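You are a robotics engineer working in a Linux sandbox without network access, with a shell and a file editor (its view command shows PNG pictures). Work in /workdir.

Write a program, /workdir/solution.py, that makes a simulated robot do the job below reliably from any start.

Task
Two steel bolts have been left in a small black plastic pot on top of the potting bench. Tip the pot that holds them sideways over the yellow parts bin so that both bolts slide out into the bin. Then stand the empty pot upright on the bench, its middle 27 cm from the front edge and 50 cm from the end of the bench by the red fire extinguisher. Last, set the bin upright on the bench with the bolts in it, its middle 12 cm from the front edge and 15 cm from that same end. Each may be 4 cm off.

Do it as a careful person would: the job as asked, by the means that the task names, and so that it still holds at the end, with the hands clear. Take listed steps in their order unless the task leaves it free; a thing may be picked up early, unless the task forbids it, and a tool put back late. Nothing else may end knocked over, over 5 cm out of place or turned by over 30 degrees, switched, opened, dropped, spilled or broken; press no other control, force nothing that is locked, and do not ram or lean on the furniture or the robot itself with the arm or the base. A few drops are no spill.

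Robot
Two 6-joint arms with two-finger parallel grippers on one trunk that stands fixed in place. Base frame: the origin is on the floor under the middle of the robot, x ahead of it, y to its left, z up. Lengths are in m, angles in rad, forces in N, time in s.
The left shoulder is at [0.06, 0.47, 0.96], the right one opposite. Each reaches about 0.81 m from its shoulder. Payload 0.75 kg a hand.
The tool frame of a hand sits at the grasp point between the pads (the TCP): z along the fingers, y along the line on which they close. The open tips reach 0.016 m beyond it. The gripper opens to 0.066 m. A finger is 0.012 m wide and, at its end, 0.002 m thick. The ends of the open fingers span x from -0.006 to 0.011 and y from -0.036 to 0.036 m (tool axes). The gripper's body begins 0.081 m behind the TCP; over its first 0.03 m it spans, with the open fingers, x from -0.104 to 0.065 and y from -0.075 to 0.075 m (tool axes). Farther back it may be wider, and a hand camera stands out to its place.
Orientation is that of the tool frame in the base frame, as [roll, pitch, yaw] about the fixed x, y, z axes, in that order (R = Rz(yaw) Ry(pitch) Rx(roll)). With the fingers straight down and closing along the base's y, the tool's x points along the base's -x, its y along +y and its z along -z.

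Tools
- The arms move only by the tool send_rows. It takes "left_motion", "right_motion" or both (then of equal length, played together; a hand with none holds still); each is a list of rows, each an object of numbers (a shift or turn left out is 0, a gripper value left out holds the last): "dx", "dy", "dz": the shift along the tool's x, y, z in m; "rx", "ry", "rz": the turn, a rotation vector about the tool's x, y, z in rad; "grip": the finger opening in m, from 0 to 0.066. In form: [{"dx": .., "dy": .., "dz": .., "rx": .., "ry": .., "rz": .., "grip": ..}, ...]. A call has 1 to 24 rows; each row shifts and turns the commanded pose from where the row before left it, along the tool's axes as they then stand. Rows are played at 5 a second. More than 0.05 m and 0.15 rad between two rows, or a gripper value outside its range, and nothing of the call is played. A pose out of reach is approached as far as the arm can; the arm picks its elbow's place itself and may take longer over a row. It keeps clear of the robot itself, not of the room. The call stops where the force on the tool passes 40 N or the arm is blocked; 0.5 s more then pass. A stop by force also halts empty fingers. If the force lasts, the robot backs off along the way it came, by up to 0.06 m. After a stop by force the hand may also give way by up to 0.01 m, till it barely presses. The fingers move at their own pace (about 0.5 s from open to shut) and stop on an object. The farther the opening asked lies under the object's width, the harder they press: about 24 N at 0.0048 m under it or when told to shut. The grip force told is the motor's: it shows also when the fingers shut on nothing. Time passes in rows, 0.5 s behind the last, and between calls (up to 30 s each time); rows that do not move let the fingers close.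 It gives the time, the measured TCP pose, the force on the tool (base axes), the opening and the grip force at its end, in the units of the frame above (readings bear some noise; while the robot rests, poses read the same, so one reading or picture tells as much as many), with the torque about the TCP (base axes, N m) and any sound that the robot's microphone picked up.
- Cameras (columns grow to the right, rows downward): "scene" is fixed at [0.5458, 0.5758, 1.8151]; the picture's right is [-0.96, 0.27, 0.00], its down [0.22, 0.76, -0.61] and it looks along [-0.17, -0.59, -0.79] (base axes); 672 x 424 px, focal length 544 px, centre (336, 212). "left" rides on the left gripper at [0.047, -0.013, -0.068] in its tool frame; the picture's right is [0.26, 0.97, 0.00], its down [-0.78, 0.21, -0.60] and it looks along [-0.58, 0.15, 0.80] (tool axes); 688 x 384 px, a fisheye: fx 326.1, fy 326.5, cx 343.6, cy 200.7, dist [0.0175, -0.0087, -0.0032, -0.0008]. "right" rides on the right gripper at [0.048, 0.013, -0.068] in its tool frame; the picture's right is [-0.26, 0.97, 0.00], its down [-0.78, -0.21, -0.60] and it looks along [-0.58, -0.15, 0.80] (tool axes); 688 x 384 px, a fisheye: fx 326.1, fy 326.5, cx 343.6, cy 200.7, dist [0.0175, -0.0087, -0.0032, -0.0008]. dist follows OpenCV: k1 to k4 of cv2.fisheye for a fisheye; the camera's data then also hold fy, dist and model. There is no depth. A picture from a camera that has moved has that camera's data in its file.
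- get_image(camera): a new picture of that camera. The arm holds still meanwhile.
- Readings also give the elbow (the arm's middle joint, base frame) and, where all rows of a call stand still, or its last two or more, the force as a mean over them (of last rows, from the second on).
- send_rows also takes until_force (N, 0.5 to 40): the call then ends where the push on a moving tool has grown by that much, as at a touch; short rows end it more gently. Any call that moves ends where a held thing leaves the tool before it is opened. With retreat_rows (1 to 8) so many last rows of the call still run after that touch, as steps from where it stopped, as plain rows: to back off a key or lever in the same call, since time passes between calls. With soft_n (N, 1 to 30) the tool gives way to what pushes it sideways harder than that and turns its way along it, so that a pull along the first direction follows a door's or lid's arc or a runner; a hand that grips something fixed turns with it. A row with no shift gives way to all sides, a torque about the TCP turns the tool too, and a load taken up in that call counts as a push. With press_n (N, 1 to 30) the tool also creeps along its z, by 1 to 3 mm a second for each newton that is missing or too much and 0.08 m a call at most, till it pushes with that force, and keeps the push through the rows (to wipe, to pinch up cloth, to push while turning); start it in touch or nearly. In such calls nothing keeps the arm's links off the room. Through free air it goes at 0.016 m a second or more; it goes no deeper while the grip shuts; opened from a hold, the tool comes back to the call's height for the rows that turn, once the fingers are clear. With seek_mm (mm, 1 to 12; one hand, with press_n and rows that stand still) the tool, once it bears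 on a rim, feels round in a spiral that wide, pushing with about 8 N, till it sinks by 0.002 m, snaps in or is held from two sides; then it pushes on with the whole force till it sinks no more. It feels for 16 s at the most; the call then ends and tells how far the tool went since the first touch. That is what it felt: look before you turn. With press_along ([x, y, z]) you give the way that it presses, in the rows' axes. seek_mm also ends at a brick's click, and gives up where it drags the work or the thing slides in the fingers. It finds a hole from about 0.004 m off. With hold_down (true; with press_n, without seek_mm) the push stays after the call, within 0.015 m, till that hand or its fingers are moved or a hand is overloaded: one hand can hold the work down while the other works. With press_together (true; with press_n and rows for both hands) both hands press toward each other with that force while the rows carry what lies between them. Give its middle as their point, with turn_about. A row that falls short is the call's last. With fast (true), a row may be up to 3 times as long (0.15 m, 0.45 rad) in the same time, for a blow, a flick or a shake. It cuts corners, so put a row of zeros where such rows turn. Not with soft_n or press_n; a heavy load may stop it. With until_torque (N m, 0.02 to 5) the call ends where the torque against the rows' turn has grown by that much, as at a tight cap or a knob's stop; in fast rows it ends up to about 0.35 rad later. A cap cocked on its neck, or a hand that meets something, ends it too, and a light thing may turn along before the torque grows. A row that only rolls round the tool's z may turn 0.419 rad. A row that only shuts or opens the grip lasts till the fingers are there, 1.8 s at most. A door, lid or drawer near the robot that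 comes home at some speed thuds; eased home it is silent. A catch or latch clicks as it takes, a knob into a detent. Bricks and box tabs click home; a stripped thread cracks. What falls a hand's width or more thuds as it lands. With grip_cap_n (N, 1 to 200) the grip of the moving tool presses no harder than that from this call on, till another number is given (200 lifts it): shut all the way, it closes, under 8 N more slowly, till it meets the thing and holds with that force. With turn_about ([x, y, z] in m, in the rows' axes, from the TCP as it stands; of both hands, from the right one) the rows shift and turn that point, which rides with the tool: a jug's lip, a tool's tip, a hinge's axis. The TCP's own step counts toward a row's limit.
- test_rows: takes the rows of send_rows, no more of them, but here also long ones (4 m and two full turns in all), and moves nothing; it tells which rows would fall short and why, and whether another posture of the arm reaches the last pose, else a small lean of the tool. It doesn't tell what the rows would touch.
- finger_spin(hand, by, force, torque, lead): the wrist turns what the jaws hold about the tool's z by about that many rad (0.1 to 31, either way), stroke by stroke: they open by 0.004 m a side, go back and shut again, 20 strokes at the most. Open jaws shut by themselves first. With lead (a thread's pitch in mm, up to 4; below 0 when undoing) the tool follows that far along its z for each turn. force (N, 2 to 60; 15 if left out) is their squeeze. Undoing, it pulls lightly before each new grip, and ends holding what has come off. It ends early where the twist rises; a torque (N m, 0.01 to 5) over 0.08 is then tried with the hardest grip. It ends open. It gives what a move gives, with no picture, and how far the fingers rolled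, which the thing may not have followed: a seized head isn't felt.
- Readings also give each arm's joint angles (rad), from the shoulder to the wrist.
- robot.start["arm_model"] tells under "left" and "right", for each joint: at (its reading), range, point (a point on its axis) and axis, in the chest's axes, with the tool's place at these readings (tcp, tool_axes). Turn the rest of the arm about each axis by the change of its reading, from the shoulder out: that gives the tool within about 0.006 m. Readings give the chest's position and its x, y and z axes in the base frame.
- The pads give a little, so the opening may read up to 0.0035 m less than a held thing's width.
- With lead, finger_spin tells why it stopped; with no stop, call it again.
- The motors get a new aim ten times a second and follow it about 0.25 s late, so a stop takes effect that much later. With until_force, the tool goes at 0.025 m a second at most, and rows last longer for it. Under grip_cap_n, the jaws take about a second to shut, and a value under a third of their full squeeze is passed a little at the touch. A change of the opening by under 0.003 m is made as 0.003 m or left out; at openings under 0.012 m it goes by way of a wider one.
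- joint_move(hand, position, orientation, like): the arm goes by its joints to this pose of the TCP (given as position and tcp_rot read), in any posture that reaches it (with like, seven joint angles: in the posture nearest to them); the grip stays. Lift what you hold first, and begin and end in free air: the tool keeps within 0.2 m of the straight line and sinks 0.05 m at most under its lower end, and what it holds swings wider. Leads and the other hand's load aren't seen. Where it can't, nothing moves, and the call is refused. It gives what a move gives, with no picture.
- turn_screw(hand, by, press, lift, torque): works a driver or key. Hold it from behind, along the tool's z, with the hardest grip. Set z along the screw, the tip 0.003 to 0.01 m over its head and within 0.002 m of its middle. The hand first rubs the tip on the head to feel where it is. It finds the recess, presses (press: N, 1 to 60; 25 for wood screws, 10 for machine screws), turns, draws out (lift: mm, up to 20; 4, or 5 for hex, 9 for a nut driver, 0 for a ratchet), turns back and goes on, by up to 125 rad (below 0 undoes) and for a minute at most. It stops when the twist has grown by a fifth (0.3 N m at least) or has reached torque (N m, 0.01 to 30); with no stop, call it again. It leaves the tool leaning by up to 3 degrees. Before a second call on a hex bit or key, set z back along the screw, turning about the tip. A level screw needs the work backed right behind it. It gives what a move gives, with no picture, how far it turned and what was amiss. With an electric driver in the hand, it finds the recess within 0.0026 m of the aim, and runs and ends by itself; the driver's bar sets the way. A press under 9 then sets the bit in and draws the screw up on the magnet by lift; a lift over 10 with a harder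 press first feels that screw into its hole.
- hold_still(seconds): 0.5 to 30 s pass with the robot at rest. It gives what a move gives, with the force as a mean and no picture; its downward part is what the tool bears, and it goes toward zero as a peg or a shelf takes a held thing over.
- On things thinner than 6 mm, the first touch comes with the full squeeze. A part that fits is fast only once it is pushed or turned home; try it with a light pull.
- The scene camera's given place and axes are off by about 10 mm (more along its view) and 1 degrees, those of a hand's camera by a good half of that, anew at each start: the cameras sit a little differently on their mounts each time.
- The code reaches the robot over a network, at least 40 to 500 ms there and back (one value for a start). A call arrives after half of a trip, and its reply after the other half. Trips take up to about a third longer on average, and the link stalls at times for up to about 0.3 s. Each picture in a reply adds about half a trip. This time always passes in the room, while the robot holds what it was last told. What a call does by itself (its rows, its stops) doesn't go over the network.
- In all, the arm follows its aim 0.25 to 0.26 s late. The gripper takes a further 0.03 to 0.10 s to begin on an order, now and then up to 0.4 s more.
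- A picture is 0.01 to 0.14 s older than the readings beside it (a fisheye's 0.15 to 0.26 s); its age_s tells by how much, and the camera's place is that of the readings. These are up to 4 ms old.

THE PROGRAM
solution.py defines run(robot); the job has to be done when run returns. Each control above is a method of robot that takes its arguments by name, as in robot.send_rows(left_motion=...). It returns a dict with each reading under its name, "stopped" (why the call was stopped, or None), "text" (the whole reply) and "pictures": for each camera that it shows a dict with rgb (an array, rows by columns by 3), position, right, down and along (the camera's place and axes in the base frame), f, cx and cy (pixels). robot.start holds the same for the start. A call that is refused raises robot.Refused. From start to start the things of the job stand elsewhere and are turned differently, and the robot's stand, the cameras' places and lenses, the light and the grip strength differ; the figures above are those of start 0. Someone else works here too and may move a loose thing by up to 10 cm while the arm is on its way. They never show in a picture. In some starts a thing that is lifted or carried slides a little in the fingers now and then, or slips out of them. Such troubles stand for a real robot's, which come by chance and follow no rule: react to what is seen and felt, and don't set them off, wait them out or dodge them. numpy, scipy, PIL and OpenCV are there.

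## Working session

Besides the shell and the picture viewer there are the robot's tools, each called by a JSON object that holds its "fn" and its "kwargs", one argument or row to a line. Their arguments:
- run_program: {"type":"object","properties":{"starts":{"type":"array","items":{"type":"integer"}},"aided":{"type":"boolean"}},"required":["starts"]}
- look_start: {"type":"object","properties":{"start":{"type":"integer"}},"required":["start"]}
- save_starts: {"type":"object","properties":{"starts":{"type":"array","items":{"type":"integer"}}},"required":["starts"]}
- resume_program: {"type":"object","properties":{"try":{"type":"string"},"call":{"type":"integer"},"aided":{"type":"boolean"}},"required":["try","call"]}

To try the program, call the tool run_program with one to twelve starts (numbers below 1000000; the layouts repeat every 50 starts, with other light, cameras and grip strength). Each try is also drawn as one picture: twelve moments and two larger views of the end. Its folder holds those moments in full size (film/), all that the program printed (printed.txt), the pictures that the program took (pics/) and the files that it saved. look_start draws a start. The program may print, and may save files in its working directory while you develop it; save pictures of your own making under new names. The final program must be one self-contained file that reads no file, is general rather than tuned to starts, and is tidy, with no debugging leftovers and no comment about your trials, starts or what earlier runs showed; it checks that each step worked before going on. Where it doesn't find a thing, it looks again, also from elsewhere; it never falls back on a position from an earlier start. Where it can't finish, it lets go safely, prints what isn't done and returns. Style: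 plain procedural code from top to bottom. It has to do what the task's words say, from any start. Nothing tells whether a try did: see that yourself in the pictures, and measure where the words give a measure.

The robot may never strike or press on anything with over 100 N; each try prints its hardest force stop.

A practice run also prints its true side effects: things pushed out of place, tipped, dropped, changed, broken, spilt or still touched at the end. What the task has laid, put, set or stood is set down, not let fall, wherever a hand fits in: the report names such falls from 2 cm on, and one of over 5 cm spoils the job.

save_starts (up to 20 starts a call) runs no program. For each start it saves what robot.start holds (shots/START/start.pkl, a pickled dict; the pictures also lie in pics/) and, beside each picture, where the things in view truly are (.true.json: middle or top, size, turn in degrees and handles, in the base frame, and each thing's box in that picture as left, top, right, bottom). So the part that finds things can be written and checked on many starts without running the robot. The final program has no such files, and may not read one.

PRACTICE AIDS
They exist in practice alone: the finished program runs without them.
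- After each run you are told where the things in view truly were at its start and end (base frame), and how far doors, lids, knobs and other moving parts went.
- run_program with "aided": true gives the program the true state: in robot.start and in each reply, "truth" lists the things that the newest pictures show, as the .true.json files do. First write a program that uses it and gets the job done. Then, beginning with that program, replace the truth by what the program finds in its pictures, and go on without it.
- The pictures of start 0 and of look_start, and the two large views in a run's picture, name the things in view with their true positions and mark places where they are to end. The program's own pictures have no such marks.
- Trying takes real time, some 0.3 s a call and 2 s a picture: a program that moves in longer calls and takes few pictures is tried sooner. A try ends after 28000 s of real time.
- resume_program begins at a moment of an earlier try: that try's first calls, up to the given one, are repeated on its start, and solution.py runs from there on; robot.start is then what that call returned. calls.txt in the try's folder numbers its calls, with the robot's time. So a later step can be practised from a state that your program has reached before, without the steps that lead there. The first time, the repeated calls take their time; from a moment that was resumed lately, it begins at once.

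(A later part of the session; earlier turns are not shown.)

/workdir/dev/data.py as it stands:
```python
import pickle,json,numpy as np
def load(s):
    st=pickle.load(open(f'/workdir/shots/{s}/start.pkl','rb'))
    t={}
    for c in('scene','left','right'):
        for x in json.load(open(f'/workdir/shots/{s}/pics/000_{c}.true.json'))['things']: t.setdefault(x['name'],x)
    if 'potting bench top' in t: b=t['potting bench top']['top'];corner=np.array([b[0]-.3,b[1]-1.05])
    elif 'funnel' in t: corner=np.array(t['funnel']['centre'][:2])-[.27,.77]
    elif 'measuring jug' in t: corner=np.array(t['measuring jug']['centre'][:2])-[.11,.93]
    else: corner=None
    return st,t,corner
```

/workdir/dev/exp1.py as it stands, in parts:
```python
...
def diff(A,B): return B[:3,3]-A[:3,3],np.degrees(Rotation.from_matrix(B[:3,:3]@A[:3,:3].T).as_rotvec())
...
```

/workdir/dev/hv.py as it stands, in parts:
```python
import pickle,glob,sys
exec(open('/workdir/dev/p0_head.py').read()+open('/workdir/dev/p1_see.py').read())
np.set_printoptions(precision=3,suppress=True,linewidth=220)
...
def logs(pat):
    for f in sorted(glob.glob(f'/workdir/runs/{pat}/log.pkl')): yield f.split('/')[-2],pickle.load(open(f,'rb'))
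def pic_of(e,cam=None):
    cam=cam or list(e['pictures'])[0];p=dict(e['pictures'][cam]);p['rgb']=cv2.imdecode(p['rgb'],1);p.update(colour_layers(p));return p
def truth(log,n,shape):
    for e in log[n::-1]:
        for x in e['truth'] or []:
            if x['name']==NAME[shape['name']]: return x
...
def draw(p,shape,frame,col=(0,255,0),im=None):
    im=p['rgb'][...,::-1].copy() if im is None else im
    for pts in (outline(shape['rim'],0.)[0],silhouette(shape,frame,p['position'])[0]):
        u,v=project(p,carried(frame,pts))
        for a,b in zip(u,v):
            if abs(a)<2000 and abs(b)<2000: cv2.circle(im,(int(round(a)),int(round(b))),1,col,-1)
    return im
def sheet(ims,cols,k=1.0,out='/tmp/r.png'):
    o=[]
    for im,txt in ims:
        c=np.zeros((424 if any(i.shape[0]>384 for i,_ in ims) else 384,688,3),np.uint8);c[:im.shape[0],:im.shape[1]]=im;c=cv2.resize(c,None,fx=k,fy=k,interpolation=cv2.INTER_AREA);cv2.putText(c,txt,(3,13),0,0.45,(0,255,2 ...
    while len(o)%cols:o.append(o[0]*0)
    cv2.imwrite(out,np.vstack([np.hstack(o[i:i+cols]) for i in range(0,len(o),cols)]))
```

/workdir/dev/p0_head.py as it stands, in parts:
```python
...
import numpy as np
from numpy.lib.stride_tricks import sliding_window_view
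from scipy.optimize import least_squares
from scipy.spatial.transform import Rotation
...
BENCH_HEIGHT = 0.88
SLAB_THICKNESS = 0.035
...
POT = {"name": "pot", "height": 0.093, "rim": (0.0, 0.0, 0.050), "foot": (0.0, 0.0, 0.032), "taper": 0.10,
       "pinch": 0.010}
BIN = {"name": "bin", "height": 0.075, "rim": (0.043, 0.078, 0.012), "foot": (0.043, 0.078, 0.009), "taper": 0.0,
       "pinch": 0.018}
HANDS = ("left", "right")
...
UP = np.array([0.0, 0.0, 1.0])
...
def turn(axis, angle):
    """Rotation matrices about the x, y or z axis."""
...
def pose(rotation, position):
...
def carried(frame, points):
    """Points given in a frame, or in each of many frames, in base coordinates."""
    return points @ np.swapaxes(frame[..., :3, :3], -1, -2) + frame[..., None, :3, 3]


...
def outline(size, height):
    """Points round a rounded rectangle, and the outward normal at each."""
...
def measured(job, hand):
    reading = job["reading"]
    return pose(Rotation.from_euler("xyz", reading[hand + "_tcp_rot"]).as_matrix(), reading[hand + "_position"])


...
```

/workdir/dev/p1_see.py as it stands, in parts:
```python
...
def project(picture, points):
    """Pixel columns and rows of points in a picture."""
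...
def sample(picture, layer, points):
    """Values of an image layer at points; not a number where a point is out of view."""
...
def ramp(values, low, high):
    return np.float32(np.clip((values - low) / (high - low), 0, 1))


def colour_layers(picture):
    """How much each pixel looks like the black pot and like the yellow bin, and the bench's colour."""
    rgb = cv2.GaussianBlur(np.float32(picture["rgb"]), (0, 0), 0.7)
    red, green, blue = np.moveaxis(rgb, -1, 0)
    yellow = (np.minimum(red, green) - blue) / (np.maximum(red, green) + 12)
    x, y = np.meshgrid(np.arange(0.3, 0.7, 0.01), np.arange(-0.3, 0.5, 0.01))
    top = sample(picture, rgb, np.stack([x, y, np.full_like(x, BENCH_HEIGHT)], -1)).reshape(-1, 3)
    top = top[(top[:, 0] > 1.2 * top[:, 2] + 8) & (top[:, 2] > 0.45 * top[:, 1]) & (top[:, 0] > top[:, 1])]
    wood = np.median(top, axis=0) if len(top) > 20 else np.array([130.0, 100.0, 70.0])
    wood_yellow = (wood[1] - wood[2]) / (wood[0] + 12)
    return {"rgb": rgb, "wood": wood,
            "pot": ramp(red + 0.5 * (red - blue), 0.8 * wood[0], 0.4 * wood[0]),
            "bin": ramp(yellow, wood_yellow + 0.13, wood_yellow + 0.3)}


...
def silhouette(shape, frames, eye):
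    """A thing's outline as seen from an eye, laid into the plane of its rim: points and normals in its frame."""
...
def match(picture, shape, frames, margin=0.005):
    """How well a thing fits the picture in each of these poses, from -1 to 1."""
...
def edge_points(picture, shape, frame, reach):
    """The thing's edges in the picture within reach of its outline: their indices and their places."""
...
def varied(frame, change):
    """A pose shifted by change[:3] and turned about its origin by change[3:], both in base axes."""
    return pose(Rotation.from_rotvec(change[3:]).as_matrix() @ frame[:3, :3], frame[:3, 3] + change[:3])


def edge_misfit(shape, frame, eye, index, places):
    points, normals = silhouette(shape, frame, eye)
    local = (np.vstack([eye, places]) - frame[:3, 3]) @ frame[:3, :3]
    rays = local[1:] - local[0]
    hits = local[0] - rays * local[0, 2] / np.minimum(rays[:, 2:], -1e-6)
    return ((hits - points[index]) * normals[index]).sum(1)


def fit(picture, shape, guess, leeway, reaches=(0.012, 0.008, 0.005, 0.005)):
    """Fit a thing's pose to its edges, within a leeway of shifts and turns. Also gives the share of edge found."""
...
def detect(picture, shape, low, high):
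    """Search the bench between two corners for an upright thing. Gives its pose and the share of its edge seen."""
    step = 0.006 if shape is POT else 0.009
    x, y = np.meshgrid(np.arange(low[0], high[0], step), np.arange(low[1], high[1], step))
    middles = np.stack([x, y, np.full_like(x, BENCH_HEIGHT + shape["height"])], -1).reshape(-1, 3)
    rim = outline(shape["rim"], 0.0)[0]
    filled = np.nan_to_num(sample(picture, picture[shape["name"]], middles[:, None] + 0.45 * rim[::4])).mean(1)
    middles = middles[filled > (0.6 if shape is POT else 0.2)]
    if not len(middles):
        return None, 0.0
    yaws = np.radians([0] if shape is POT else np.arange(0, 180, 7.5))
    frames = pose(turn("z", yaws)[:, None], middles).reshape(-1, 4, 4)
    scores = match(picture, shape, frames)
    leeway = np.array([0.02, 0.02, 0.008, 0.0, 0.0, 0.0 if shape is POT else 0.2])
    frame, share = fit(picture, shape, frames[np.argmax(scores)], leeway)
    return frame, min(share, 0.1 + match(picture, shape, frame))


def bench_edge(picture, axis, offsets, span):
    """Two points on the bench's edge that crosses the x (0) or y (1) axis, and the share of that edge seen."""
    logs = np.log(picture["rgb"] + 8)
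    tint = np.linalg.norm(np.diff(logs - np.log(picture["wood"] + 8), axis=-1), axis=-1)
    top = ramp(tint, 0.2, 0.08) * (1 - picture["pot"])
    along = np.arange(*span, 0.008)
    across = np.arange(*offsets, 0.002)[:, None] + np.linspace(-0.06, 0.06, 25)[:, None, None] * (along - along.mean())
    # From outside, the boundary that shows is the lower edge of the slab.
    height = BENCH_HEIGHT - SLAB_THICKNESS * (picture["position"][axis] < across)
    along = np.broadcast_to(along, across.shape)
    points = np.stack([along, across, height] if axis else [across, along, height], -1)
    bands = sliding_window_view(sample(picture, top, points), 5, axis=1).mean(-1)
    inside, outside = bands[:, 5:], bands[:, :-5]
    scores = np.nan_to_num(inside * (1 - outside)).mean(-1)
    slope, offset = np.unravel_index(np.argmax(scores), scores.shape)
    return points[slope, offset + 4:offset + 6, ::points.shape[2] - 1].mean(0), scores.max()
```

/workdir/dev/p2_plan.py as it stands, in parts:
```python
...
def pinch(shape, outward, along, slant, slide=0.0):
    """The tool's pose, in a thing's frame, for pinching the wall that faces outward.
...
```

View /tmp/r.png

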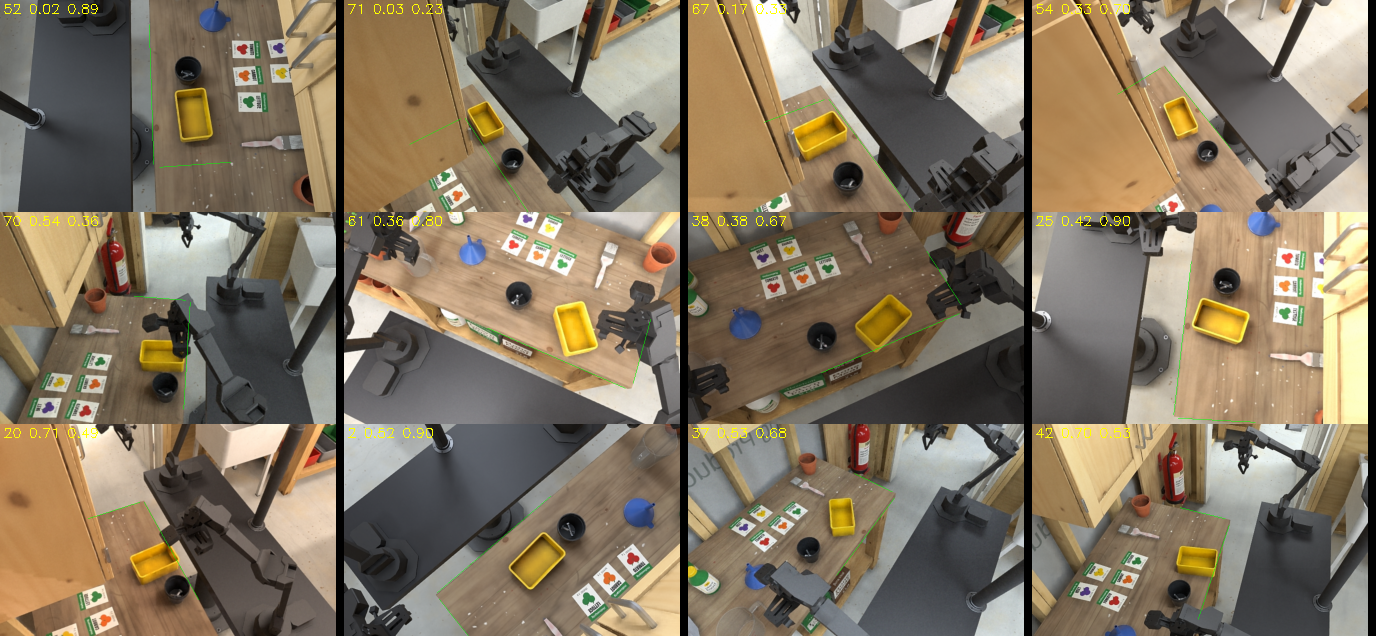

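```bash
cd /workdir/dev && cat > t3.py <<'E'
exec(open('hv.py').read())
D=pickle.load(open('/tmp/D.pkl','rb'));R=[]
for d in D:
    if d['s'] in (52,67,71): continue
    eye=d['pic']['position'];f,e=d['f'],d['e']
    u=(f[1]-f[0])[:2];u/=np.linalg.norm(u);n=np.array([u[1],-u[0]])
    c=f[0,:2]+u*((e.mean(0)-f[0])[:2]@u)
    row=[]
    for F,t in((d['P'],d['tp']),(d['B'],d['tb'])):
        p=F[:3,3];p=eye+(p-eye)*(t[2]-eye[2])/(p[2]-eye[2])
        row+=list(np.array([(p[:2]-c)@n,(p[:2]-c)@u])-(t[:2]-d['c']))
    R.append(row+list(c-d['c'])+[np.degrees(np.arctan2(-u[0],u[1]))])
R=np.array(R);print('mean',R.mean(0),'\nstd',R.std(0),'\nmax',abs(R).max(0))
cam=np.array([d['pic']['position'] for d in D if d['s'] not in (52,67,71)])
print(np.polyfit(cam[:,0],R[:,0],1),np.polyfit(cam[:,0],R[:,2],1),np.polyfit(cam[:,1],R[:,1],1),np.polyfit(cam[:,1],R[:,3],1))
E
python t3.py
```

```text
mean [ 0.001  0.     0.001 -0.002  0.     0.001  0.016] 
std [0.002 0.015 0.003 0.012 0.016 0.023 0.649] 
max [0.006 0.074 0.008 0.063 0.043 0.087 1.718]
[-0.     0.001] [-0.009  0.004] [ 0.015 -0.006] [ 0.007 -0.005]
```

```bash
cd /workdir/dev && cat >> t3.py <<'E'
S=[d for d in D if d['s'] not in (52,67,71)]
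for d,r in zip(S,R):
    if abs(r[1])>0.012: print(d['s'],r,d['c'],d['pic']['position'])
print(np.percentile(abs(R[:,1]),[50,80,90]))
E
python t3.py
```

```text
mean [ 0.001  0.     0.001 -0.002  0.     0.001  0.016] 
std [0.002 0.015 0.003 0.012 0.016 0.023 0.649] 
max [0.006 0.074 0.008 0.063 0.043 0.087 1.718]
[-0.     0.001] [-0.009  0.004] [ 0.015 -0.006] [ 0.007 -0.005]
2 [ 0.005  0.014  0.006  0.009  0.001  0.003 -0.573] [ 0.27 -0.4 ] [ 0.433 -0.149  2.015]
9 [ 0.002  0.024 -0.     0.012  0.008 -0.055 -0.   ] [ 0.32 -0.3 ] [0.469 0.641 1.763]
12 [ 0.001 -0.013 -0.001 -0.008 -0.008  0.019 -0.   ] [ 0.27 -0.4 ] [ 0.392 -0.072  2.026]
18 [-0.001 -0.016 -0.004 -0.014 -0.009  0.019  0.859] [ 0.32 -0.3 ] [0.506 0.605 1.695]
19 [ 0.003  0.015  0.001  0.006  0.006 -0.018  0.286] [ 0.27 -0.4 ] [0.589 0.569 1.786]
25 [-0.001 -0.056  0.001 -0.052  0.011  0.047  0.573] [ 0.37 -0.35] [ 0.461 -0.175  1.965]
26 [ 0.004  0.014  0.004  0.002 -0.018 -0.03  -0.286] [ 0.32 -0.35] [0.333 0.542 1.86 ]
29 [ 0.001  0.03  -0.002  0.036 -0.003 -0.011  0.573] [ 0.32 -0.3 ] [0.589 0.467 1.75 ]
37 [ 0.002  0.016  0.007  0.009  0.024 -0.03  -0.286] [ 0.37 -0.35] [0.092 0.537 1.798]
39 [-0.002 -0.023 -0.003 -0.019  0.013  0.047  0.859] [ 0.37 -0.35] [0.714 0.693 2.153]
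43 [-0.001 -0.014  0.002 -0.01  -0.006  0.026 -0.286] [ 0.32 -0.3 ] [-0.095  0.34   1.832]
48 [ 0.002  0.074  0.002  0.063 -0.012 -0.087 -0.   ] [ 0.37 -0.3 ] [0.389 0.604 1.648]
53 [-0.001  0.018  0.     0.009 -0.016 -0.03  -1.146] [ 0.32 -0.3 ] [0.455 0.679 1.617]
64 [ 0.001 -0.014  0.003 -0.012  0.026  0.046  1.146] [ 0.32 -0.4 ] [0.082 0.448 1.859]
75 [ 0.005 -0.044  0.008 -0.042 -0.001  0.043  0.573] [ 0.37 -0.35] [ 0.264 -0.23   1.94 ]
82 [ 0.002  0.019 -0.     0.008  0.02  -0.04   1.146] [ 0.27 -0.3 ] [0.478 0.665 1.616]
84 [-0.    -0.021 -0.002 -0.016 -0.006  0.055 -0.   ] [ 0.27 -0.4 ] [0.084 0.528 1.827]
87 [ 0.004  0.027  0.003  0.012  0.031 -0.041  0.573] [ 0.37 -0.35] [0.662 0.575 1.821]
[0.006 0.013 0.018]
```

```bash
cd /workdir/dev && cat > t4.py <<'E'
exec(open('hv.py').read())
A=[];B=[]
for run,log in logs('011*'):
    im=[e for e in log if e['name']=='get_image' and 'left' in e['pictures'] and 'move_bin' not in e['stack'] and 'take' not in e['stack']]
    if run[4:] in('start21','start31','start6','start8','start22'):
        for e in [im[2],im[3],im[5],im[6]]: A.append((pic_of(e)['rgb'][...,::-1],f"{run[4:]} {e['n']}"))
sheet(A,4,0.5)
E
python t4.py
```

```text
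(no output)
```

View /tmp/r.png

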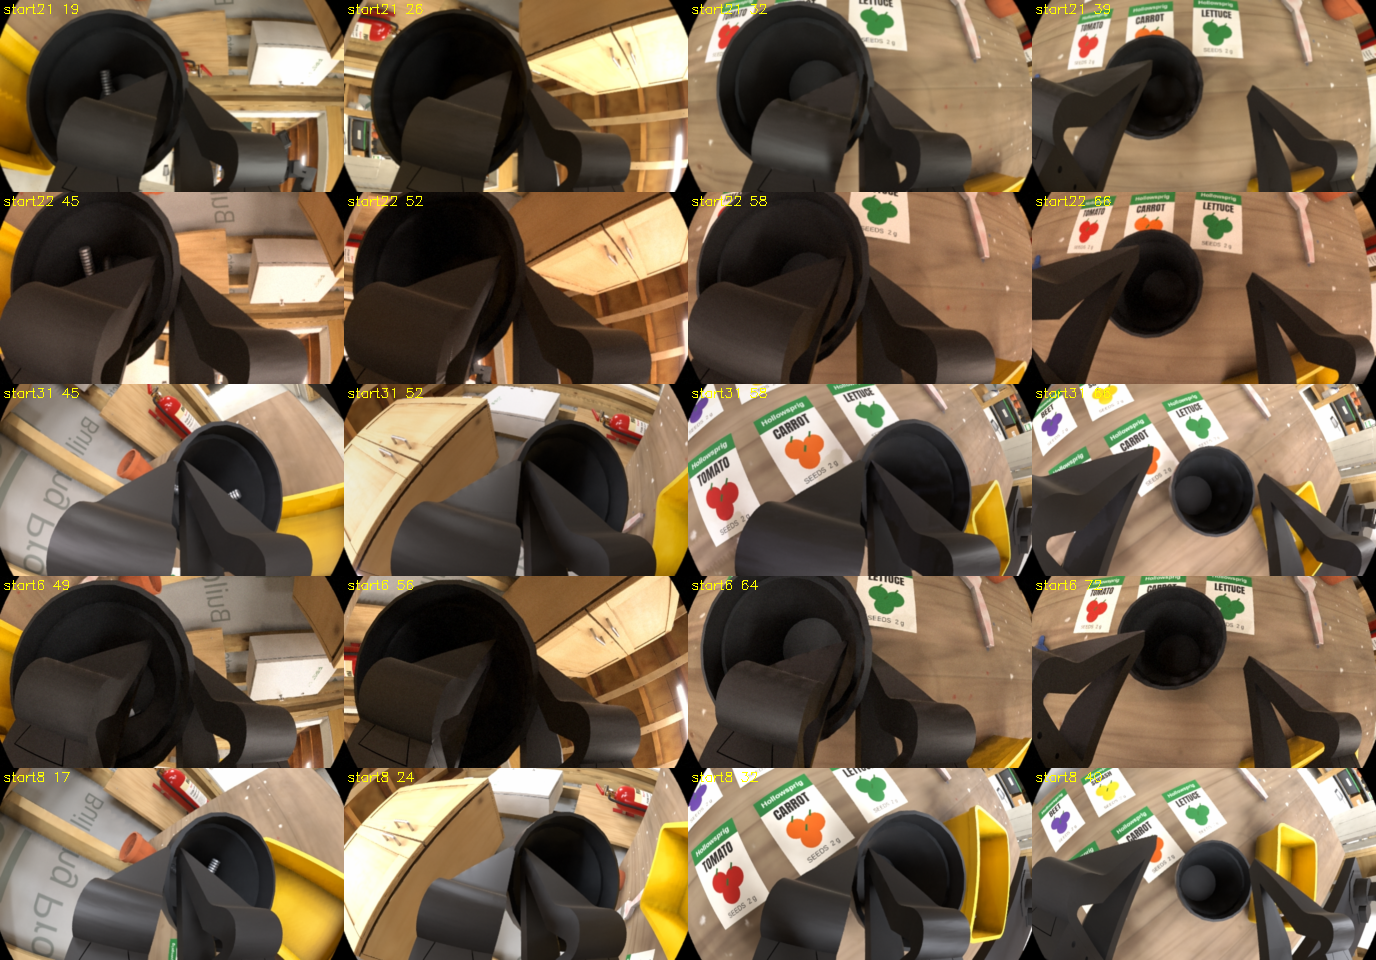

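```bash
cd /workdir/dev && python - <<'E'
s=open('p1_see.py').read()
i=s.index('def bench_edge')
s=s[:i]+'''def find_corner(picture, low, high):
    """Search between two places for the bench's front right corner. Gives it, and the share of its edges seen."""
    tint = np.diff(np.log((picture["rgb"] + 8) / (picture["wood"] + 8)), axis=-1)
    top = ramp(np.linalg.norm(tint, axis=-1), 0.2, 0.08) * (1 - picture["pot"])
    x, y = np.meshgrid(np.arange(low[0], high[0], 0.004), np.arange(low[1], high[1], 0.004))
    corners = np.stack([x, y, np.full_like(x, BENCH_HEIGHT)], -1).reshape(-1, 3)
    frames = pose(turn("z", np.radians(np.arange(-6, 7, 2)))[:, None], corners).reshape(-1, 4, 4)
    scores = []
    for axis, across in enumerate(np.eye(3)[:2]):
        edge = carried(frames, np.outer(np.linspace(0.012, 0.13, 12), np.eye(3)[1 - axis]))
        # From outside, the boundary that shows is the lower edge of the slab.
        edge[..., 2] -= SLAB_THICKNESS * (picture["position"][axis] < edge[..., axis])
        inside, outside = (sample(picture, top, edge + side * 0.005 * across) for side in (1, -1))
        scores.append(np.nan_to_num(inside * (1 - outside)).mean(-1))
    scores = np.sqrt(scores[0] * scores[1])
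    places = frames[:, :2, 3]
    best = (scores >= 0.9 * scores.max()) & (np.linalg.norm(places - places[np.argmax(scores)], axis=1) < 0.015)
    return places[best].mean(0), scores.max()


'''
s=s.replace("np.arange(0.3, 0.7, 0.01), np.arange(-0.3, 0.5, 0.01)","np.arange(0.3, 0.56, 0.01), np.arange(-0.35, 0.5, 0.01)")
open('p1_see.py','w').write(s)
s=open('p0_head.py').read()
s=s.replace('from numpy.lib.stride_tricks import sliding_window_view\n','')
open('p0_head.py','w').write(s)
E
cat > t5.py <<'E'
exec(open('hv.py').read())
import time
A=[]
for run,log in logs('011*'):
    sc=[e for e in log if e['name']=='get_image' and 'scene' in e['pictures'] and 'move_bin' not in e['stack'] and e['stack'][-1]=='snap' and len(e['stack'])==1]
    ref=[e for e in log if e['name']=='get_image' and 'survey' in e['stack'] and e['n']<sc[0]['n']][-1]
    B0,s0=detect(pic_of(ref),BIN,[.25,-.4],[.7,.4])
    for e in sc[1:3]:
        p=pic_of(e);B,s=detect(p,BIN,B0[:2,3]-.13,B0[:2,3]+.13)
        print(run,e['n'],f'{s0:.2f} {s:.2f}',B[:3,3]-B0[:3,3],f'{match(p,BIN,B0):.2f}');A.append((draw(p,BIN,B,(255,0,0)),f"{run[4:]} {e['n']} {s:.2f}"))
    e=[e for e in log if e['name']=='get_image' and 'right' in e['pictures']][-1];p=pic_of(e);t0=time.time()
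    c,s=find_corner(p,[.15,-.55],[.5,-.15]);c0=eval(open(f'/workdir/runs/{run}/printed.txt').readline()[7:].replace(' -',',-'))
    print('   corner by hand',c-c0,f'{s:.2f}',time.time()-t0)
sheet(A,4,0.5)
E
python t5.py
```

```text
011_start21 20 0.73 0.56 [0.002 0.007 0.014] 0.48
011_start21 27 0.73 0.44 [ 0.001  0.006 -0.003] 0.21
   corner by hand [ 0.017 -0.022] 0.58 0.7956292629241943
011_start22 46 1.00 0.81 [-0.001 -0.001 -0.004] 0.78
011_start22 53 1.00 0.58 [-0.009  0.007 -0.009] -0.02
   corner by hand [ 0.011 -0.011] 0.76 0.5237913131713867
011_start3 47 0.75 0.60 [-0.001 -0.003 -0.005] 0.77
011_start3 54 0.75 0.40 [-0.001 -0.006 -0.01 ] 0.51
   corner by hand [ 0.01  -0.006] 0.85 0.646216630935669
011_start31 46 1.00 0.71 [-0.001  0.001  0.003] 0.72
011_start31 53 1.00 0.67 [-0.008  0.007  0.   ] -0.05
   corner by hand [-0.004 -0.027] 0.64 0.6011652946472168
011_start34 20 0.98 0.77 [ 0.001 -0.001 -0.002] 0.79
011_start34 27 0.98 0.58 [-0.003  0.004 -0.007] 0.22
   corner by hand [-0.008 -0.009] 0.60 0.6475973129272461
011_start45 46 0.67 0.52 [ 0.005 -0.005 -0.027] 0.66
011_start45 53 0.67 0.79 [ 0.001 -0.    -0.001] 0.77
   corner by hand [ 0.012 -0.008] 0.66 0.59816575050354
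011_start6 50 0.75 0.62 [-0.001 -0.004 -0.006] 0.80
011_start6 57 0.75 0.44 [-0.     0.003 -0.006] 0.34
   corner by hand [ 0.001 -0.001] 1.00 0.5333688259124756
011_start8 18 0.75 0.58 [-0.    -0.005 -0.016] 0.59
011_start8 25 0.75 0.50 [-0.    -0.006 -0.019] 0.43
   corner by hand [-0.011  0.231] 0.39 0.5331027507781982
```

View /tmp/r.png

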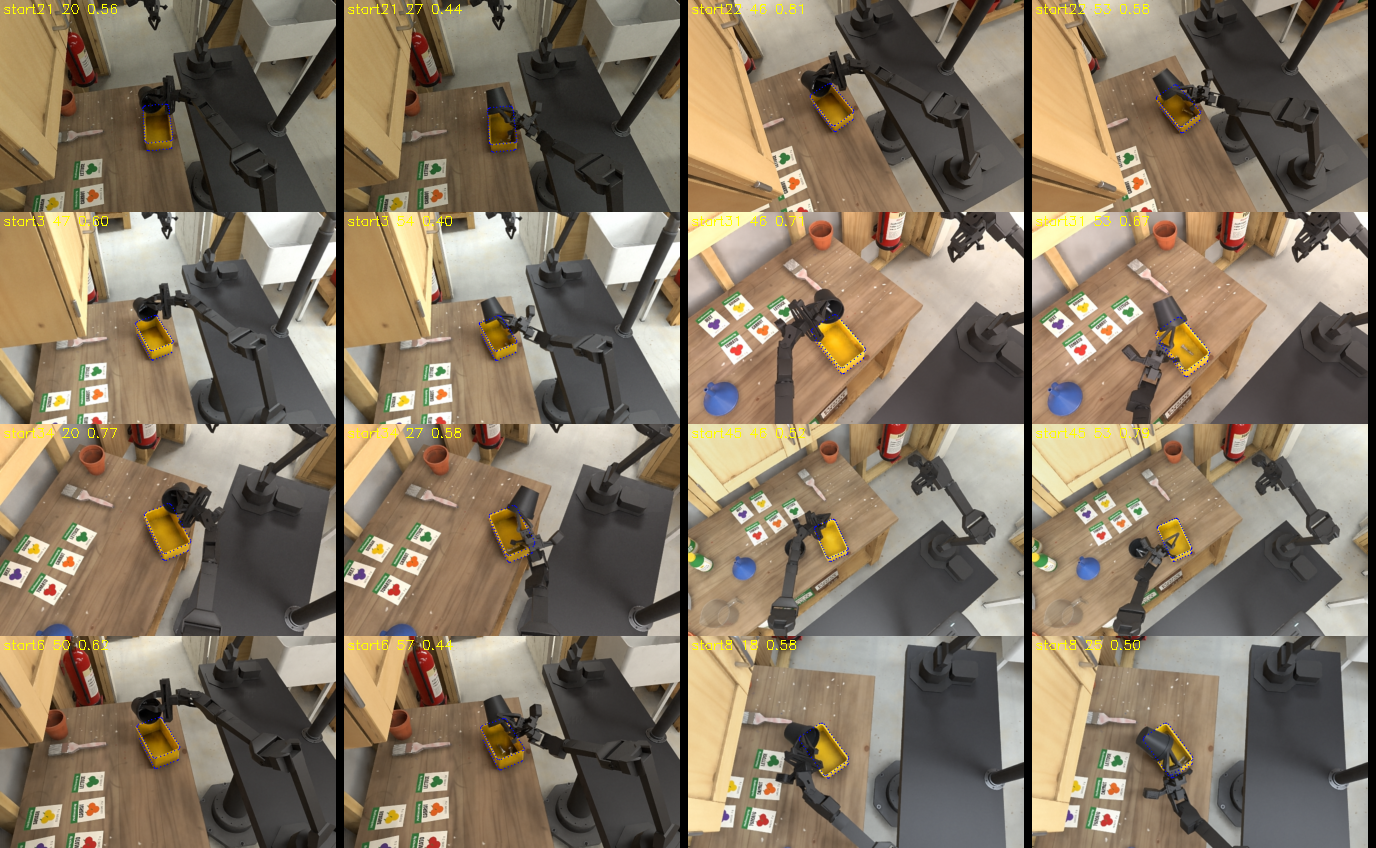

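```bash
cd /workdir/dev && cat > t6.py <<'E'
exec(open('hv.py').read())
from data import *
for shape in (BIN,POT):
    rows=[]
    for s in range(0,90):
        st,t,c=load(s);pic=dict(st['pictures']['scene']);pic.update(colour_layers(pic))
        F,sh=detect(pic,shape,[0.25,-0.4],[0.75,0.55]);eye=pic['position'];z=BENCH_HEIGHT+shape['height']
        F[:3,3]=eye+(F[:3,3]-eye)*(z-eye[2])/(F[2,3]-eye[2])
        F,sh=fit(pic,shape,F,np.array([.02,.02,0,0,0,.1*(shape is BIN)]))
        i,pl=edge_points(pic,shape,F,0.006);r=edge_misfit(shape,F,eye,i,pl);pts,n=silhouette(shape,F,eye);rim=outline(shape['rim'],0)[0]
        for k,v in zip(i,r): rows.append((0 if abs(n[k,0])>.99 else 1 if abs(n[k,1])>.99 else 2,np.linalg.norm(pts[k]-rim[k])>1e-9,v))
    rows=np.array(rows)
    for a in range(3):
        for b in range(2):
            m=(rows[:,0]==a)&(rows[:,1]==b)
            if m.any(): print(shape['name'],['x side','y end','corner'][a],['rim','foot'][b],m.sum(),np.round(np.median(rows[m,2])*1000,1),'mm')
E
python t6.py
```

```text
bin x side rim 1219 0.5 mm
bin x side foot 677 3.0 mm
bin y end rim 654 0.5 mm
bin y end foot 378 2.0 mm
bin corner rim 428 0.5 mm
bin corner foot 213 2.0 mm
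pot x side rim 389 -0.5 mm
pot x side foot 57 0.0 mm
pot y end rim 354 -0.5 mm
pot y end foot 74 0.0 mm
pot corner rim 2220 -0.0 mm
pot corner foot 354 0.0 mm
```

```bash
cd /workdir/dev && python - <<'E'
s=open('p0_head.py').read()
s=s.replace('"rim": (0.043, 0.078, 0.012), "foot": (0.043, 0.078, 0.009)','"rim": (0.043, 0.078, 0.0125), "foot": (0.043, 0.078, 0.0115)')
open('p0_head.py','w').write(s)
s=open('p1_see.py').read()
s=s.replace('''    """A pose shifted by change[:3] and turned about its origin by change[3:], both in base axes."""
    return pose(Rotation.from_rotvec(change[3:]).as_matrix() @ frame[:3, :3], frame[:3, 3] + change[:3])''','''    """A pose shifted by change[:3] and turned by change[3:], both in its own axes."""
    return frame @ pose(Rotation.from_rotvec(change[3:]).as_matrix(), change[:3])''')
s=s.replace('''    leeway = np.array([0.02, 0.02, 0.008, 0.0, 0.0, 0.0 if shape is POT else 0.2])
''','''    height, lean = (0.008, 0.04) if picture.get("model") == "fisheye" else (0.0, 0.0)
    leeway = np.array([0.02, 0.02, height, lean, lean, 0.0 if shape is POT else 0.2])
''')
s+='''def find_held_pot(picture, tool, hold):
    """Where the pot sits in the fingers, which it may have swung or slid in. Gives the hold and the share seen."""
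    grip = hold[:3, 3]
    guesses = []
    for swing, rock, slide in itertools.product(np.radians([-20, -10, 0, 10, 20]), np.radians([-12, 0, 12]),
                                                (0.006, 0.0, -0.006, -0.012)):
        rotation = turn("y", swing) @ turn("x", rock)
        guesses.append(tool @ np.linalg.inv(hold) @ pose(rotation, grip - rotation @ (grip - slide * UP)))
    scores = match(picture, POT, np.array(guesses))
    leeway = np.array([0.004, 0.006, 0.006, 0.1, 0.1, 0.0])
    frame, share = max((fit(picture, POT, guesses[index], leeway) for index in np.argsort(-scores)[:5]),
                       key=lambda result: result[1])
    return np.linalg.inv(frame) @ tool, share


'''
open('p1_see.py','w').write(s)
E
cat > t7.py <<'E'
exec(open('hv.py').read());exec(open('p2_plan.py').read())
import time
ims=[]
for run,log in list(logs('011*'))+list(logs('007*'))+list(logs('010*')):
    for e in log:
        if e['name']=='get_image' and 'left' in e['pictures'] and 'move_bin' not in e['stack'] and 0.001<e['reading']['left_gripper_width']<0.03:
            x=truth(log,e['n'],POT)
            if x['tilt']>40 or x['foot_top_z'][0]<0.884 and 'take' in e['stack']: continue
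            T=measured(e,'left');c=(np.linalg.inv(T)@np.r_[x['centre'],1])[:3]
            hs=[pinch(POT,0.,a,np.radians(45)) for a in(1,-1)];hold=min(hs,key=lambda h:np.linalg.norm(carried(np.linalg.inv(h),-.0465*UP[None])[0]-c))
            p=pic_of(e);t0=time.time();H,sh=find_held_pot(p,T,hold);F=T@np.linalg.inv(H)
            print(run[4:],e['n'],'w',e['reading']['left_gripper_width'],f'share {sh:.2f} tilt {np.degrees(np.arccos(F[2,2])):.0f} true {x["tilt"]}','lean',np.degrees((hold@np.linalg.inv(H))[:2,2]).round(0),'err',carried(F,-.0465*UP[None])[0]-x['centre'],'nomerr',carried(T@np.linalg.inv(hold),-.0465*UP[None])[0]-x['centre'],'tcp',H[:3,3],f'{time.time()-t0:.1f}')
            ims.append((draw(p,POT,F),f"{run[4:]} {e['n']} {sh:.2f}"))
sheet(ims[1::2][:20],4,0.5)
E
python t7.py
```

```text
start21 14 w 0.0065 share 0.73 tilt 2 true 3 lean [-3. -3.] err [-0.002 -0.006 -0.006] nomerr [ 0.005 -0.001  0.002] tcp [ 0.041  0.006 -0.005] 0.3
start21 17 w 0.0065 share 0.73 tilt 2 true 4 lean [-3. -3.] err [-0.001 -0.006 -0.004] nomerr [ 0.006 -0.     0.004] tcp [ 0.041  0.006 -0.005] 0.3
start21 30 w 0.0026 share 0.62 tilt 10 true 8 lean [ -1. -11.] err [ 0.001 -0.006 -0.002] nomerr [-0.004  0.     0.005] tcp [ 0.044  0.001 -0.003] 0.4
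start21 32 w 0.0026 share 0.69 tilt 12 true 11 lean [ -0. -12.] err [-0.    -0.007 -0.003] nomerr [-0.005 -0.001  0.005] tcp [ 0.043  0.002 -0.002] 0.4
start22 40 w 0.0088 share 0.54 tilt 7 true 4 lean [-4. -8.] err [-0.001  0.002  0.003] nomerr [-0.003  0.002 -0.001] tcp [ 0.049  0.003 -0.018] 0.4
start22 43 w 0.0088 share 0.52 tilt 7 true 4 lean [-4. -8.] err [-0.001  0.003  0.004] nomerr [-0.003  0.003  0.   ] tcp [ 0.049  0.003 -0.017] 0.5
start22 56 w 0.0085 share 0.44 tilt 6 true 4 lean [ 2. -8.] err [0.002 0.003 0.005] nomerr [-0.004  0.003  0.   ] tcp [ 0.047  0.001 -0.013] 0.4
start22 58 w 0.0085 share 0.44 tilt 8 true 6 lean [ 2. -9.] err [0.001 0.002 0.004] nomerr [-0.004  0.002 -0.   ] tcp [ 0.047  0.001 -0.013] 0.3
start3 40 w 0.0076 share 0.75 tilt 6 true 7 lean [-4. -7.] err [ 0.003 -0.004 -0.01 ] nomerr [0.002 0.006 0.005] tcp [0.041 0.002 0.003] 0.3
start3 43 w 0.0076 share 0.65 tilt 6 true 7 lean [-4. -6.] err [ 0.004 -0.002 -0.01 ] nomerr [0.002 0.007 0.005] tcp [0.041 0.002 0.002] 0.3
start3 57 w 0.0061 share 0.71 tilt 10 true 10 lean [ -4. -11.] err [ 0.002 -0.004 -0.01 ] nomerr [-0.006  0.006  0.006] tcp [ 0.043 -0.001  0.003] 0.4
start3 59 w 0.0061 share 0.77 tilt 13 true 12 lean [ -5. -11.] err [ 0.002 -0.005 -0.009] nomerr [-0.006  0.005  0.006] tcp [ 0.043 -0.003  0.003] 0.2
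start31 40 w 0.0038 share 0.54 tilt 4 true 1 lean [-4. -0.] err [-0.01  -0.001 -0.012] nomerr [-0.014 -0.002  0.   ] tcp [ 0.046  0.002 -0.001] 0.3
start31 43 w 0.0035 share 0.44 tilt 4 true 1 lean [-5.  1.] err [-0.006  0.006 -0.01 ] nomerr [-0.011  0.001 -0.002] tcp [ 0.044 -0.001 -0.005] 0.3
start31 56 w 0.0032 share 0.58 tilt 3 true 4 lean [-2.  0.] err [-0.004 -0.    -0.014] nomerr [-0.009  0.    -0.003] tcp [ 0.045  0.003 -0.   ] 0.3
start31 58 w 0.0032 share 0.56 tilt 4 true 4 lean [-3.  1.] err [-0.009 -0.001 -0.013] nomerr [-0.014 -0.001 -0.001] tcp [ 0.046  0.002 -0.001] 0.3
start34 14 w 0.0026 share 0.50 tilt 2 true 4 lean [-2. -0.] err [ 0.003  0.013 -0.   ] nomerr [0.003 0.016 0.001] tcp [ 0.045 -0.001 -0.01 ] 0.2
start34 17 w 0.0026 share 0.44 tilt 3 true 4 lean [-2.  1.] err [-0.001  0.011 -0.001] nomerr [ 0.001  0.014 -0.   ] tcp [ 0.045 -0.001 -0.011] 0.2
start34 30 w 0.0023 share 0.44 tilt 2 true 5 lean [-3. -2.] err [ 0.001  0.009 -0.002] nomerr [ 0.     0.013 -0.001] tcp [ 0.045 -0.001 -0.011] 0.2
start34 32 w 0.0023 share 0.40 tilt 3 true 5 lean [-4. -2.] err [ 0.001  0.011 -0.   ] nomerr [ 0.     0.016 -0.   ] tcp [ 0.045 -0.001 -0.013] 0.2
start45 38 w 0.0075 share 0.54 tilt 1 true 2 lean [-2.  3.] err [ 0.004 -0.002 -0.01 ] nomerr [-0.    -0.002  0.003] tcp [0.045 0.001 0.001] 0.3
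start6 43 w 0.0163 share 0.58 tilt 3 true 2 lean [ 1. -0.] err [-0.005 -0.01  -0.003] nomerr [ 0.006 -0.004 -0.009] tcp [ 0.039  0.011 -0.016] 0.3
start6 46 w 0.0163 share 0.58 tilt 1 true 1 lean [ 4. -0.] err [-0.003 -0.007 -0.002] nomerr [ 0.008 -0.002 -0.007] tcp [ 0.039  0.01  -0.012] 0.4
start6 60 w 0.0074 share 0.38 tilt 20 true 16 lean [  2. -19.] err [-0.001 -0.005  0.003] nomerr [-0.014 -0.003 -0.005] tcp [ 0.047 -0.001 -0.013] 0.3
start6 64 w 0.0074 share 0.46 tilt 22 true 19 lean [ -1. -19.] err [-0.002 -0.008  0.002] nomerr [-0.015 -0.005 -0.007] tcp [ 0.046 -0.001 -0.016] 0.2
start8 12 w 0.0056 share 0.48 tilt 3 true 2 lean [-3.  2.] err [-0.009 -0.002 -0.014] nomerr [-0.01  -0.004  0.005] tcp [ 0.047 -0.001  0.006] 0.3
start8 15 w 0.0055 share 0.54 tilt 1 true 2 lean [-1.  1.] err [-0.008 -0.003 -0.016] nomerr [-0.009 -0.003  0.005] tcp [0.047 0.    0.01 ] 0.4
start8 28 w 0.0055 share 0.56 tilt 3 true 4 lean [-3.  2.] err [-0.006 -0.003 -0.016] nomerr [-0.009 -0.003  0.005] tcp [0.048 0.001 0.009] 0.3
start8 32 w 0.0055 share 0.54 tilt 1 true 2 lean [-2.  3.] err [-0.008 -0.003 -0.015] nomerr [-0.01  -0.002  0.004] tcp [0.047 0.    0.007] 0.5
start1 14 w 0.007 share 0.58 tilt 16 true 20 lean [-3. 17.] err [0.001 0.006 0.011] nomerr [-0.011 -0.004 -0.007] tcp [ 0.04   0.003 -0.027] 0.4
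start1 17 w 0.007 share 0.56 tilt 16 true 20 lean [-4. 17.] err [0.    0.004 0.011] nomerr [-0.012 -0.006 -0.007] tcp [ 0.04   0.005 -0.028] 0.3
start1 33 w 0.007 share 0.60 tilt 18 true 17 lean [ 1. 17.] err [ 0.003 -0.     0.02 ] nomerr [-0.01   0.006  0.002] tcp [ 0.042  0.003 -0.024] 0.3
start1 35 w 0.007 share 0.60 tilt 19 true 17 lean [ 1. 18.] err [0.007 0.001 0.02 ] nomerr [-0.007  0.006  0.003] tcp [ 0.041  0.005 -0.022] 0.3
start2 14 w 0.007 share 0.48 tilt 12 true 17 lean [ 3. 14.] err [-0.002 -0.012  0.007] nomerr [-0.007 -0.007 -0.016] tcp [ 0.045 -0.001 -0.03 ] 0.4
start2 17 w 0.007 share 0.40 tilt 14 true 17 lean [ 3. 15.] err [-0.003 -0.012  0.005] nomerr [-0.008 -0.005 -0.017] tcp [ 0.045  0.002 -0.029] 0.4
start2 30 w 0.0062 share 0.35 tilt 18 true 21 lean [ 7. 18.] err [-0.003  0.001  0.008] nomerr [-0.009 -0.003 -0.019] tcp [ 0.039 -0.007 -0.033] 0.4
start2 32 w 0.006 share 0.48 tilt 23 true 23 lean [ 2. 23.] err [ 0.003 -0.002  0.009] nomerr [-0.008 -0.004 -0.018] tcp [ 0.036 -0.003 -0.034] 0.4
start43 9 w 0.0087 share 0.54 tilt 5 true 6 lean [-2.  5.] err [ 0.     0.004 -0.007] nomerr [-0.006 -0.002 -0.004] tcp [ 0.043  0.003 -0.008] 0.3
start43 20 w 0.009 share 0.52 tilt 5 true 5 lean [1. 7.] err [ 0.004  0.003 -0.009] nomerr [ 0.004 -0.003 -0.012] tcp [ 0.04  -0.004 -0.012] 0.2
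start43 32 w 0.0076 share 0.54 tilt 24 true 26 lean [-0. 21.] err [ 0.002  0.005 -0.008] nomerr [-0.006 -0.007 -0.024] tcp [ 0.04  -0.001 -0.025] 0.3
start43 44 w 0.0073 share 0.52 tilt 29 true 30 lean [ 1. 25.] err [-0.     0.009 -0.007] nomerr [ 0.005 -0.01  -0.038] tcp [ 0.032 -0.005 -0.044] 0.3
start43 56 w 0.0092 share 0.56 tilt 14 true 16 lean [ 2. 16.] err [ 0.008 -0.004 -0.01 ] nomerr [ 0.003 -0.013 -0.029] tcp [ 0.043 -0.002 -0.029] 0.4
start43 67 w 0.0062 share 0.46 tilt 11 true 9 lean [ 1. 17.] err [ 0.003  0.    -0.009] nomerr [-0.004 -0.009 -0.014] tcp [ 0.04  -0.004 -0.015] 0.3
start43 78 w 0.0084 share 0.73 tilt 2 true 2 lean [-0.  0.] err [ 0.001  0.006 -0.008] nomerr [-0.001  0.011 -0.003] tcp [ 0.042 -0.002 -0.006] 0.2
start43 89 w 0.0076 share 0.60 tilt 5 true 7 lean [-3. -6.] err [ 0.001  0.005 -0.008] nomerr [ 0.003  0.013 -0.011] tcp [ 0.04   0.004 -0.015] 0.2
start43 101 w 0.0076 share 0.46 tilt 25 true 26 lean [  1. -21.] err [ 0.002  0.006 -0.009] nomerr [-0.005  0.019 -0.023] tcp [ 0.04  -0.001 -0.022] 0.3
start43 113 w 0.0137 share 0.00 tilt 34 true 22 lean [ 19. -12.] err [ 0.022  0.027 -0.014] nomerr [ 0.015  0.026 -0.039] tcp [ 0.047  0.    -0.016] 0.0
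start43 125 w 0.0098 share 0.00 tilt 26 true 19 lean [10. -0.] err [ 0.01   0.022 -0.017] nomerr [ 0.008  0.022 -0.032] tcp [ 0.047  0.    -0.016] 0.0
start43 136 w 0.0092 share 0.48 tilt 8 true 9 lean [ -1. -11.] err [ 0.001  0.004 -0.008] nomerr [ 0.004  0.017 -0.016] tcp [ 0.036  0.004 -0.021] 0.3
```

```bash
cd /workdir/dev && cat > t8.py <<'E'
exec(open('hv.py').read())
from data import *
def tips(p,T):
    out=[]
    g=p['rgb'].astype(np.float32);dark=cv2.GaussianBlur(g.max(-1),(0,0),0.8)
    for side in(1,-1):
        u,v=project(p,carried(T,np.array([[0.008,side*0.034,0.016]])));u,v=int(u[0]),int(v[0])
        w=dark[v-45:v+46,u-45:u+46];th,m=cv2.threshold(w.astype(np.uint8),0,255,cv2.THRESH_BINARY_INV+cv2.THRESH_OTSU)
        n,lab=cv2.connectedComponents(m);k=np.bincount(lab[60:,:].ravel()[lab[60:,:].ravel()>0],minlength=1).argmax()
        vv,uu=np.nonzero(lab==k);i=np.argmax(-vv*0.8-side*uu*0.6);out.append((uu[i]+u-45,vv[i]+v-45,u,v))
    return np.array(out)
ims=[];R={'left':[],'right':[]}
for s in range(90):
    st=load(s)[0]
    for h in HANDS:
        p=st['pictures'][h];T=measured({'reading':st},h);t=tips(p,T);R[h].append(np.r_[t[:,:2].ravel(),t[:,2:].ravel(),p['f'],p['cx'],p['cy']])
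        if s<8:
            im=p['rgb'][...,::-1].copy()
            for a in t: cv2.circle(im,(int(a[0]),int(a[1])),4,(0,0,255),1);cv2.circle(im,(int(a[2]),int(a[3])),2,(0,255,0),-1)
            ims.append((im,f'{s} {h}'))
sheet(ims,4,0.5)
for h in HANDS:
    A=np.array(R[h]);d=A[:,:4]-A[:,4:8];print(h,np.median(A,0),'\n diff',np.median(d,0),np.percentile(d,84,axis=0)-np.percentile(d,16,axis=0))
E
python t8.py
```

```text
left [456.5 167.5 241.5 115.  455.  167.5 235.  115.  326.1 343.6 200.7] 
 diff [1.5 0.  7.  0. ] [27.   22.76 31.   32.  ]
right [450.  114.5 237.  171.  452.  115.5 230.  168.  326.1 343.6 200.7] 
 diff [-3.  -1.   7.5  1. ] [23.76 27.   32.   23.52]
```

View /tmp/r.png

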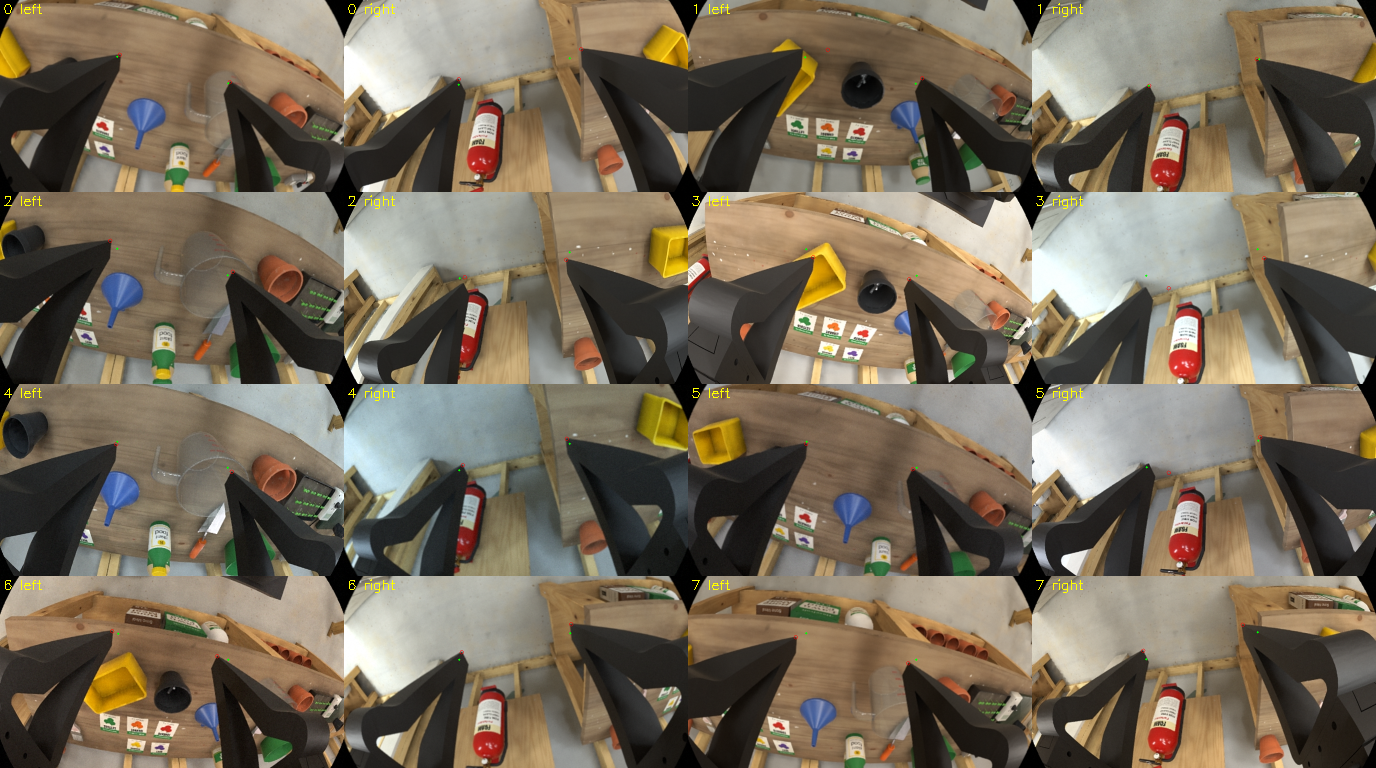

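```bash
cd /workdir/dev && cat >> t8.py <<'E'
out=[]
for h in HANDS:
    A=np.array(R[h])
    for k in range(2):
        W=[]
        for s in range(90):
            u,v=A[s,2*k:2*k+2].astype(int);g=np.pad(load(s)[0]['pictures'][h]['rgb'].max(-1),80,mode='edge')[v+60:v+150,u+10:u+150];W.append(g)
        m=np.median(W,0).astype(np.uint8);out.append(cv2.resize(m,None,fx=2.4,fy=2.4,interpolation=cv2.INTER_NEAREST))
        for r in (6,10,15,20,30,45,60):
            a=np.radians(np.arange(-60,240,1.));val=cv2.remap(m,np.float32(70+r*np.cos(a))[None],np.float32(20+r*np.sin(a))[None],1,borderMode=1)[0];d=np.flatnonzero(val<(val.min()*0.6+0.4*np.percentile(val,75)))
            print(h,k,r,np.degrees(a[d[[0,-1]]]).round())
cv2.imwrite('/tmp/r.png',np.hstack(out))
E
python t8.py | tail -28 | paste - - - - - - -
```

```text
left 0 6 [ 19. 120.]	left 0 10 [ 25. 119.]	left 0 15 [ 27. 118.]	left 0 20 [ 28. 118.]	left 0 30 [ 30. 113.]	left 0 45 [ 31. 101.]	left 0 60 [32. 95.]
left 1 6 [ 86. 183.]	left 1 10 [ 90. 179.]	left 1 15 [ 92. 176.]	left 1 20 [ 93. 174.]	left 1 30 [ 94. 173.]	left 1 45 [102. 171.]	left 1 60 [106. 170.]
right 0 6 [-4. 96.]	right 0 10 [ 2. 91.]	right 0 15 [ 4. 89.]	right 0 20 [ 7. 88.]	right 0 30 [ 8. 86.]	right 0 45 [10. 78.]	right 0 60 [10. 74.]
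right 1 6 [ 61. 160.]	right 1 10 [ 62. 155.]	right 1 15 [ 63. 153.]	right 1 20 [ 63. 152.]	right 1 30 [ 67. 151.]	right 1 45 [ 79. 150.]	right 1 60 [ 85. 149.]
```

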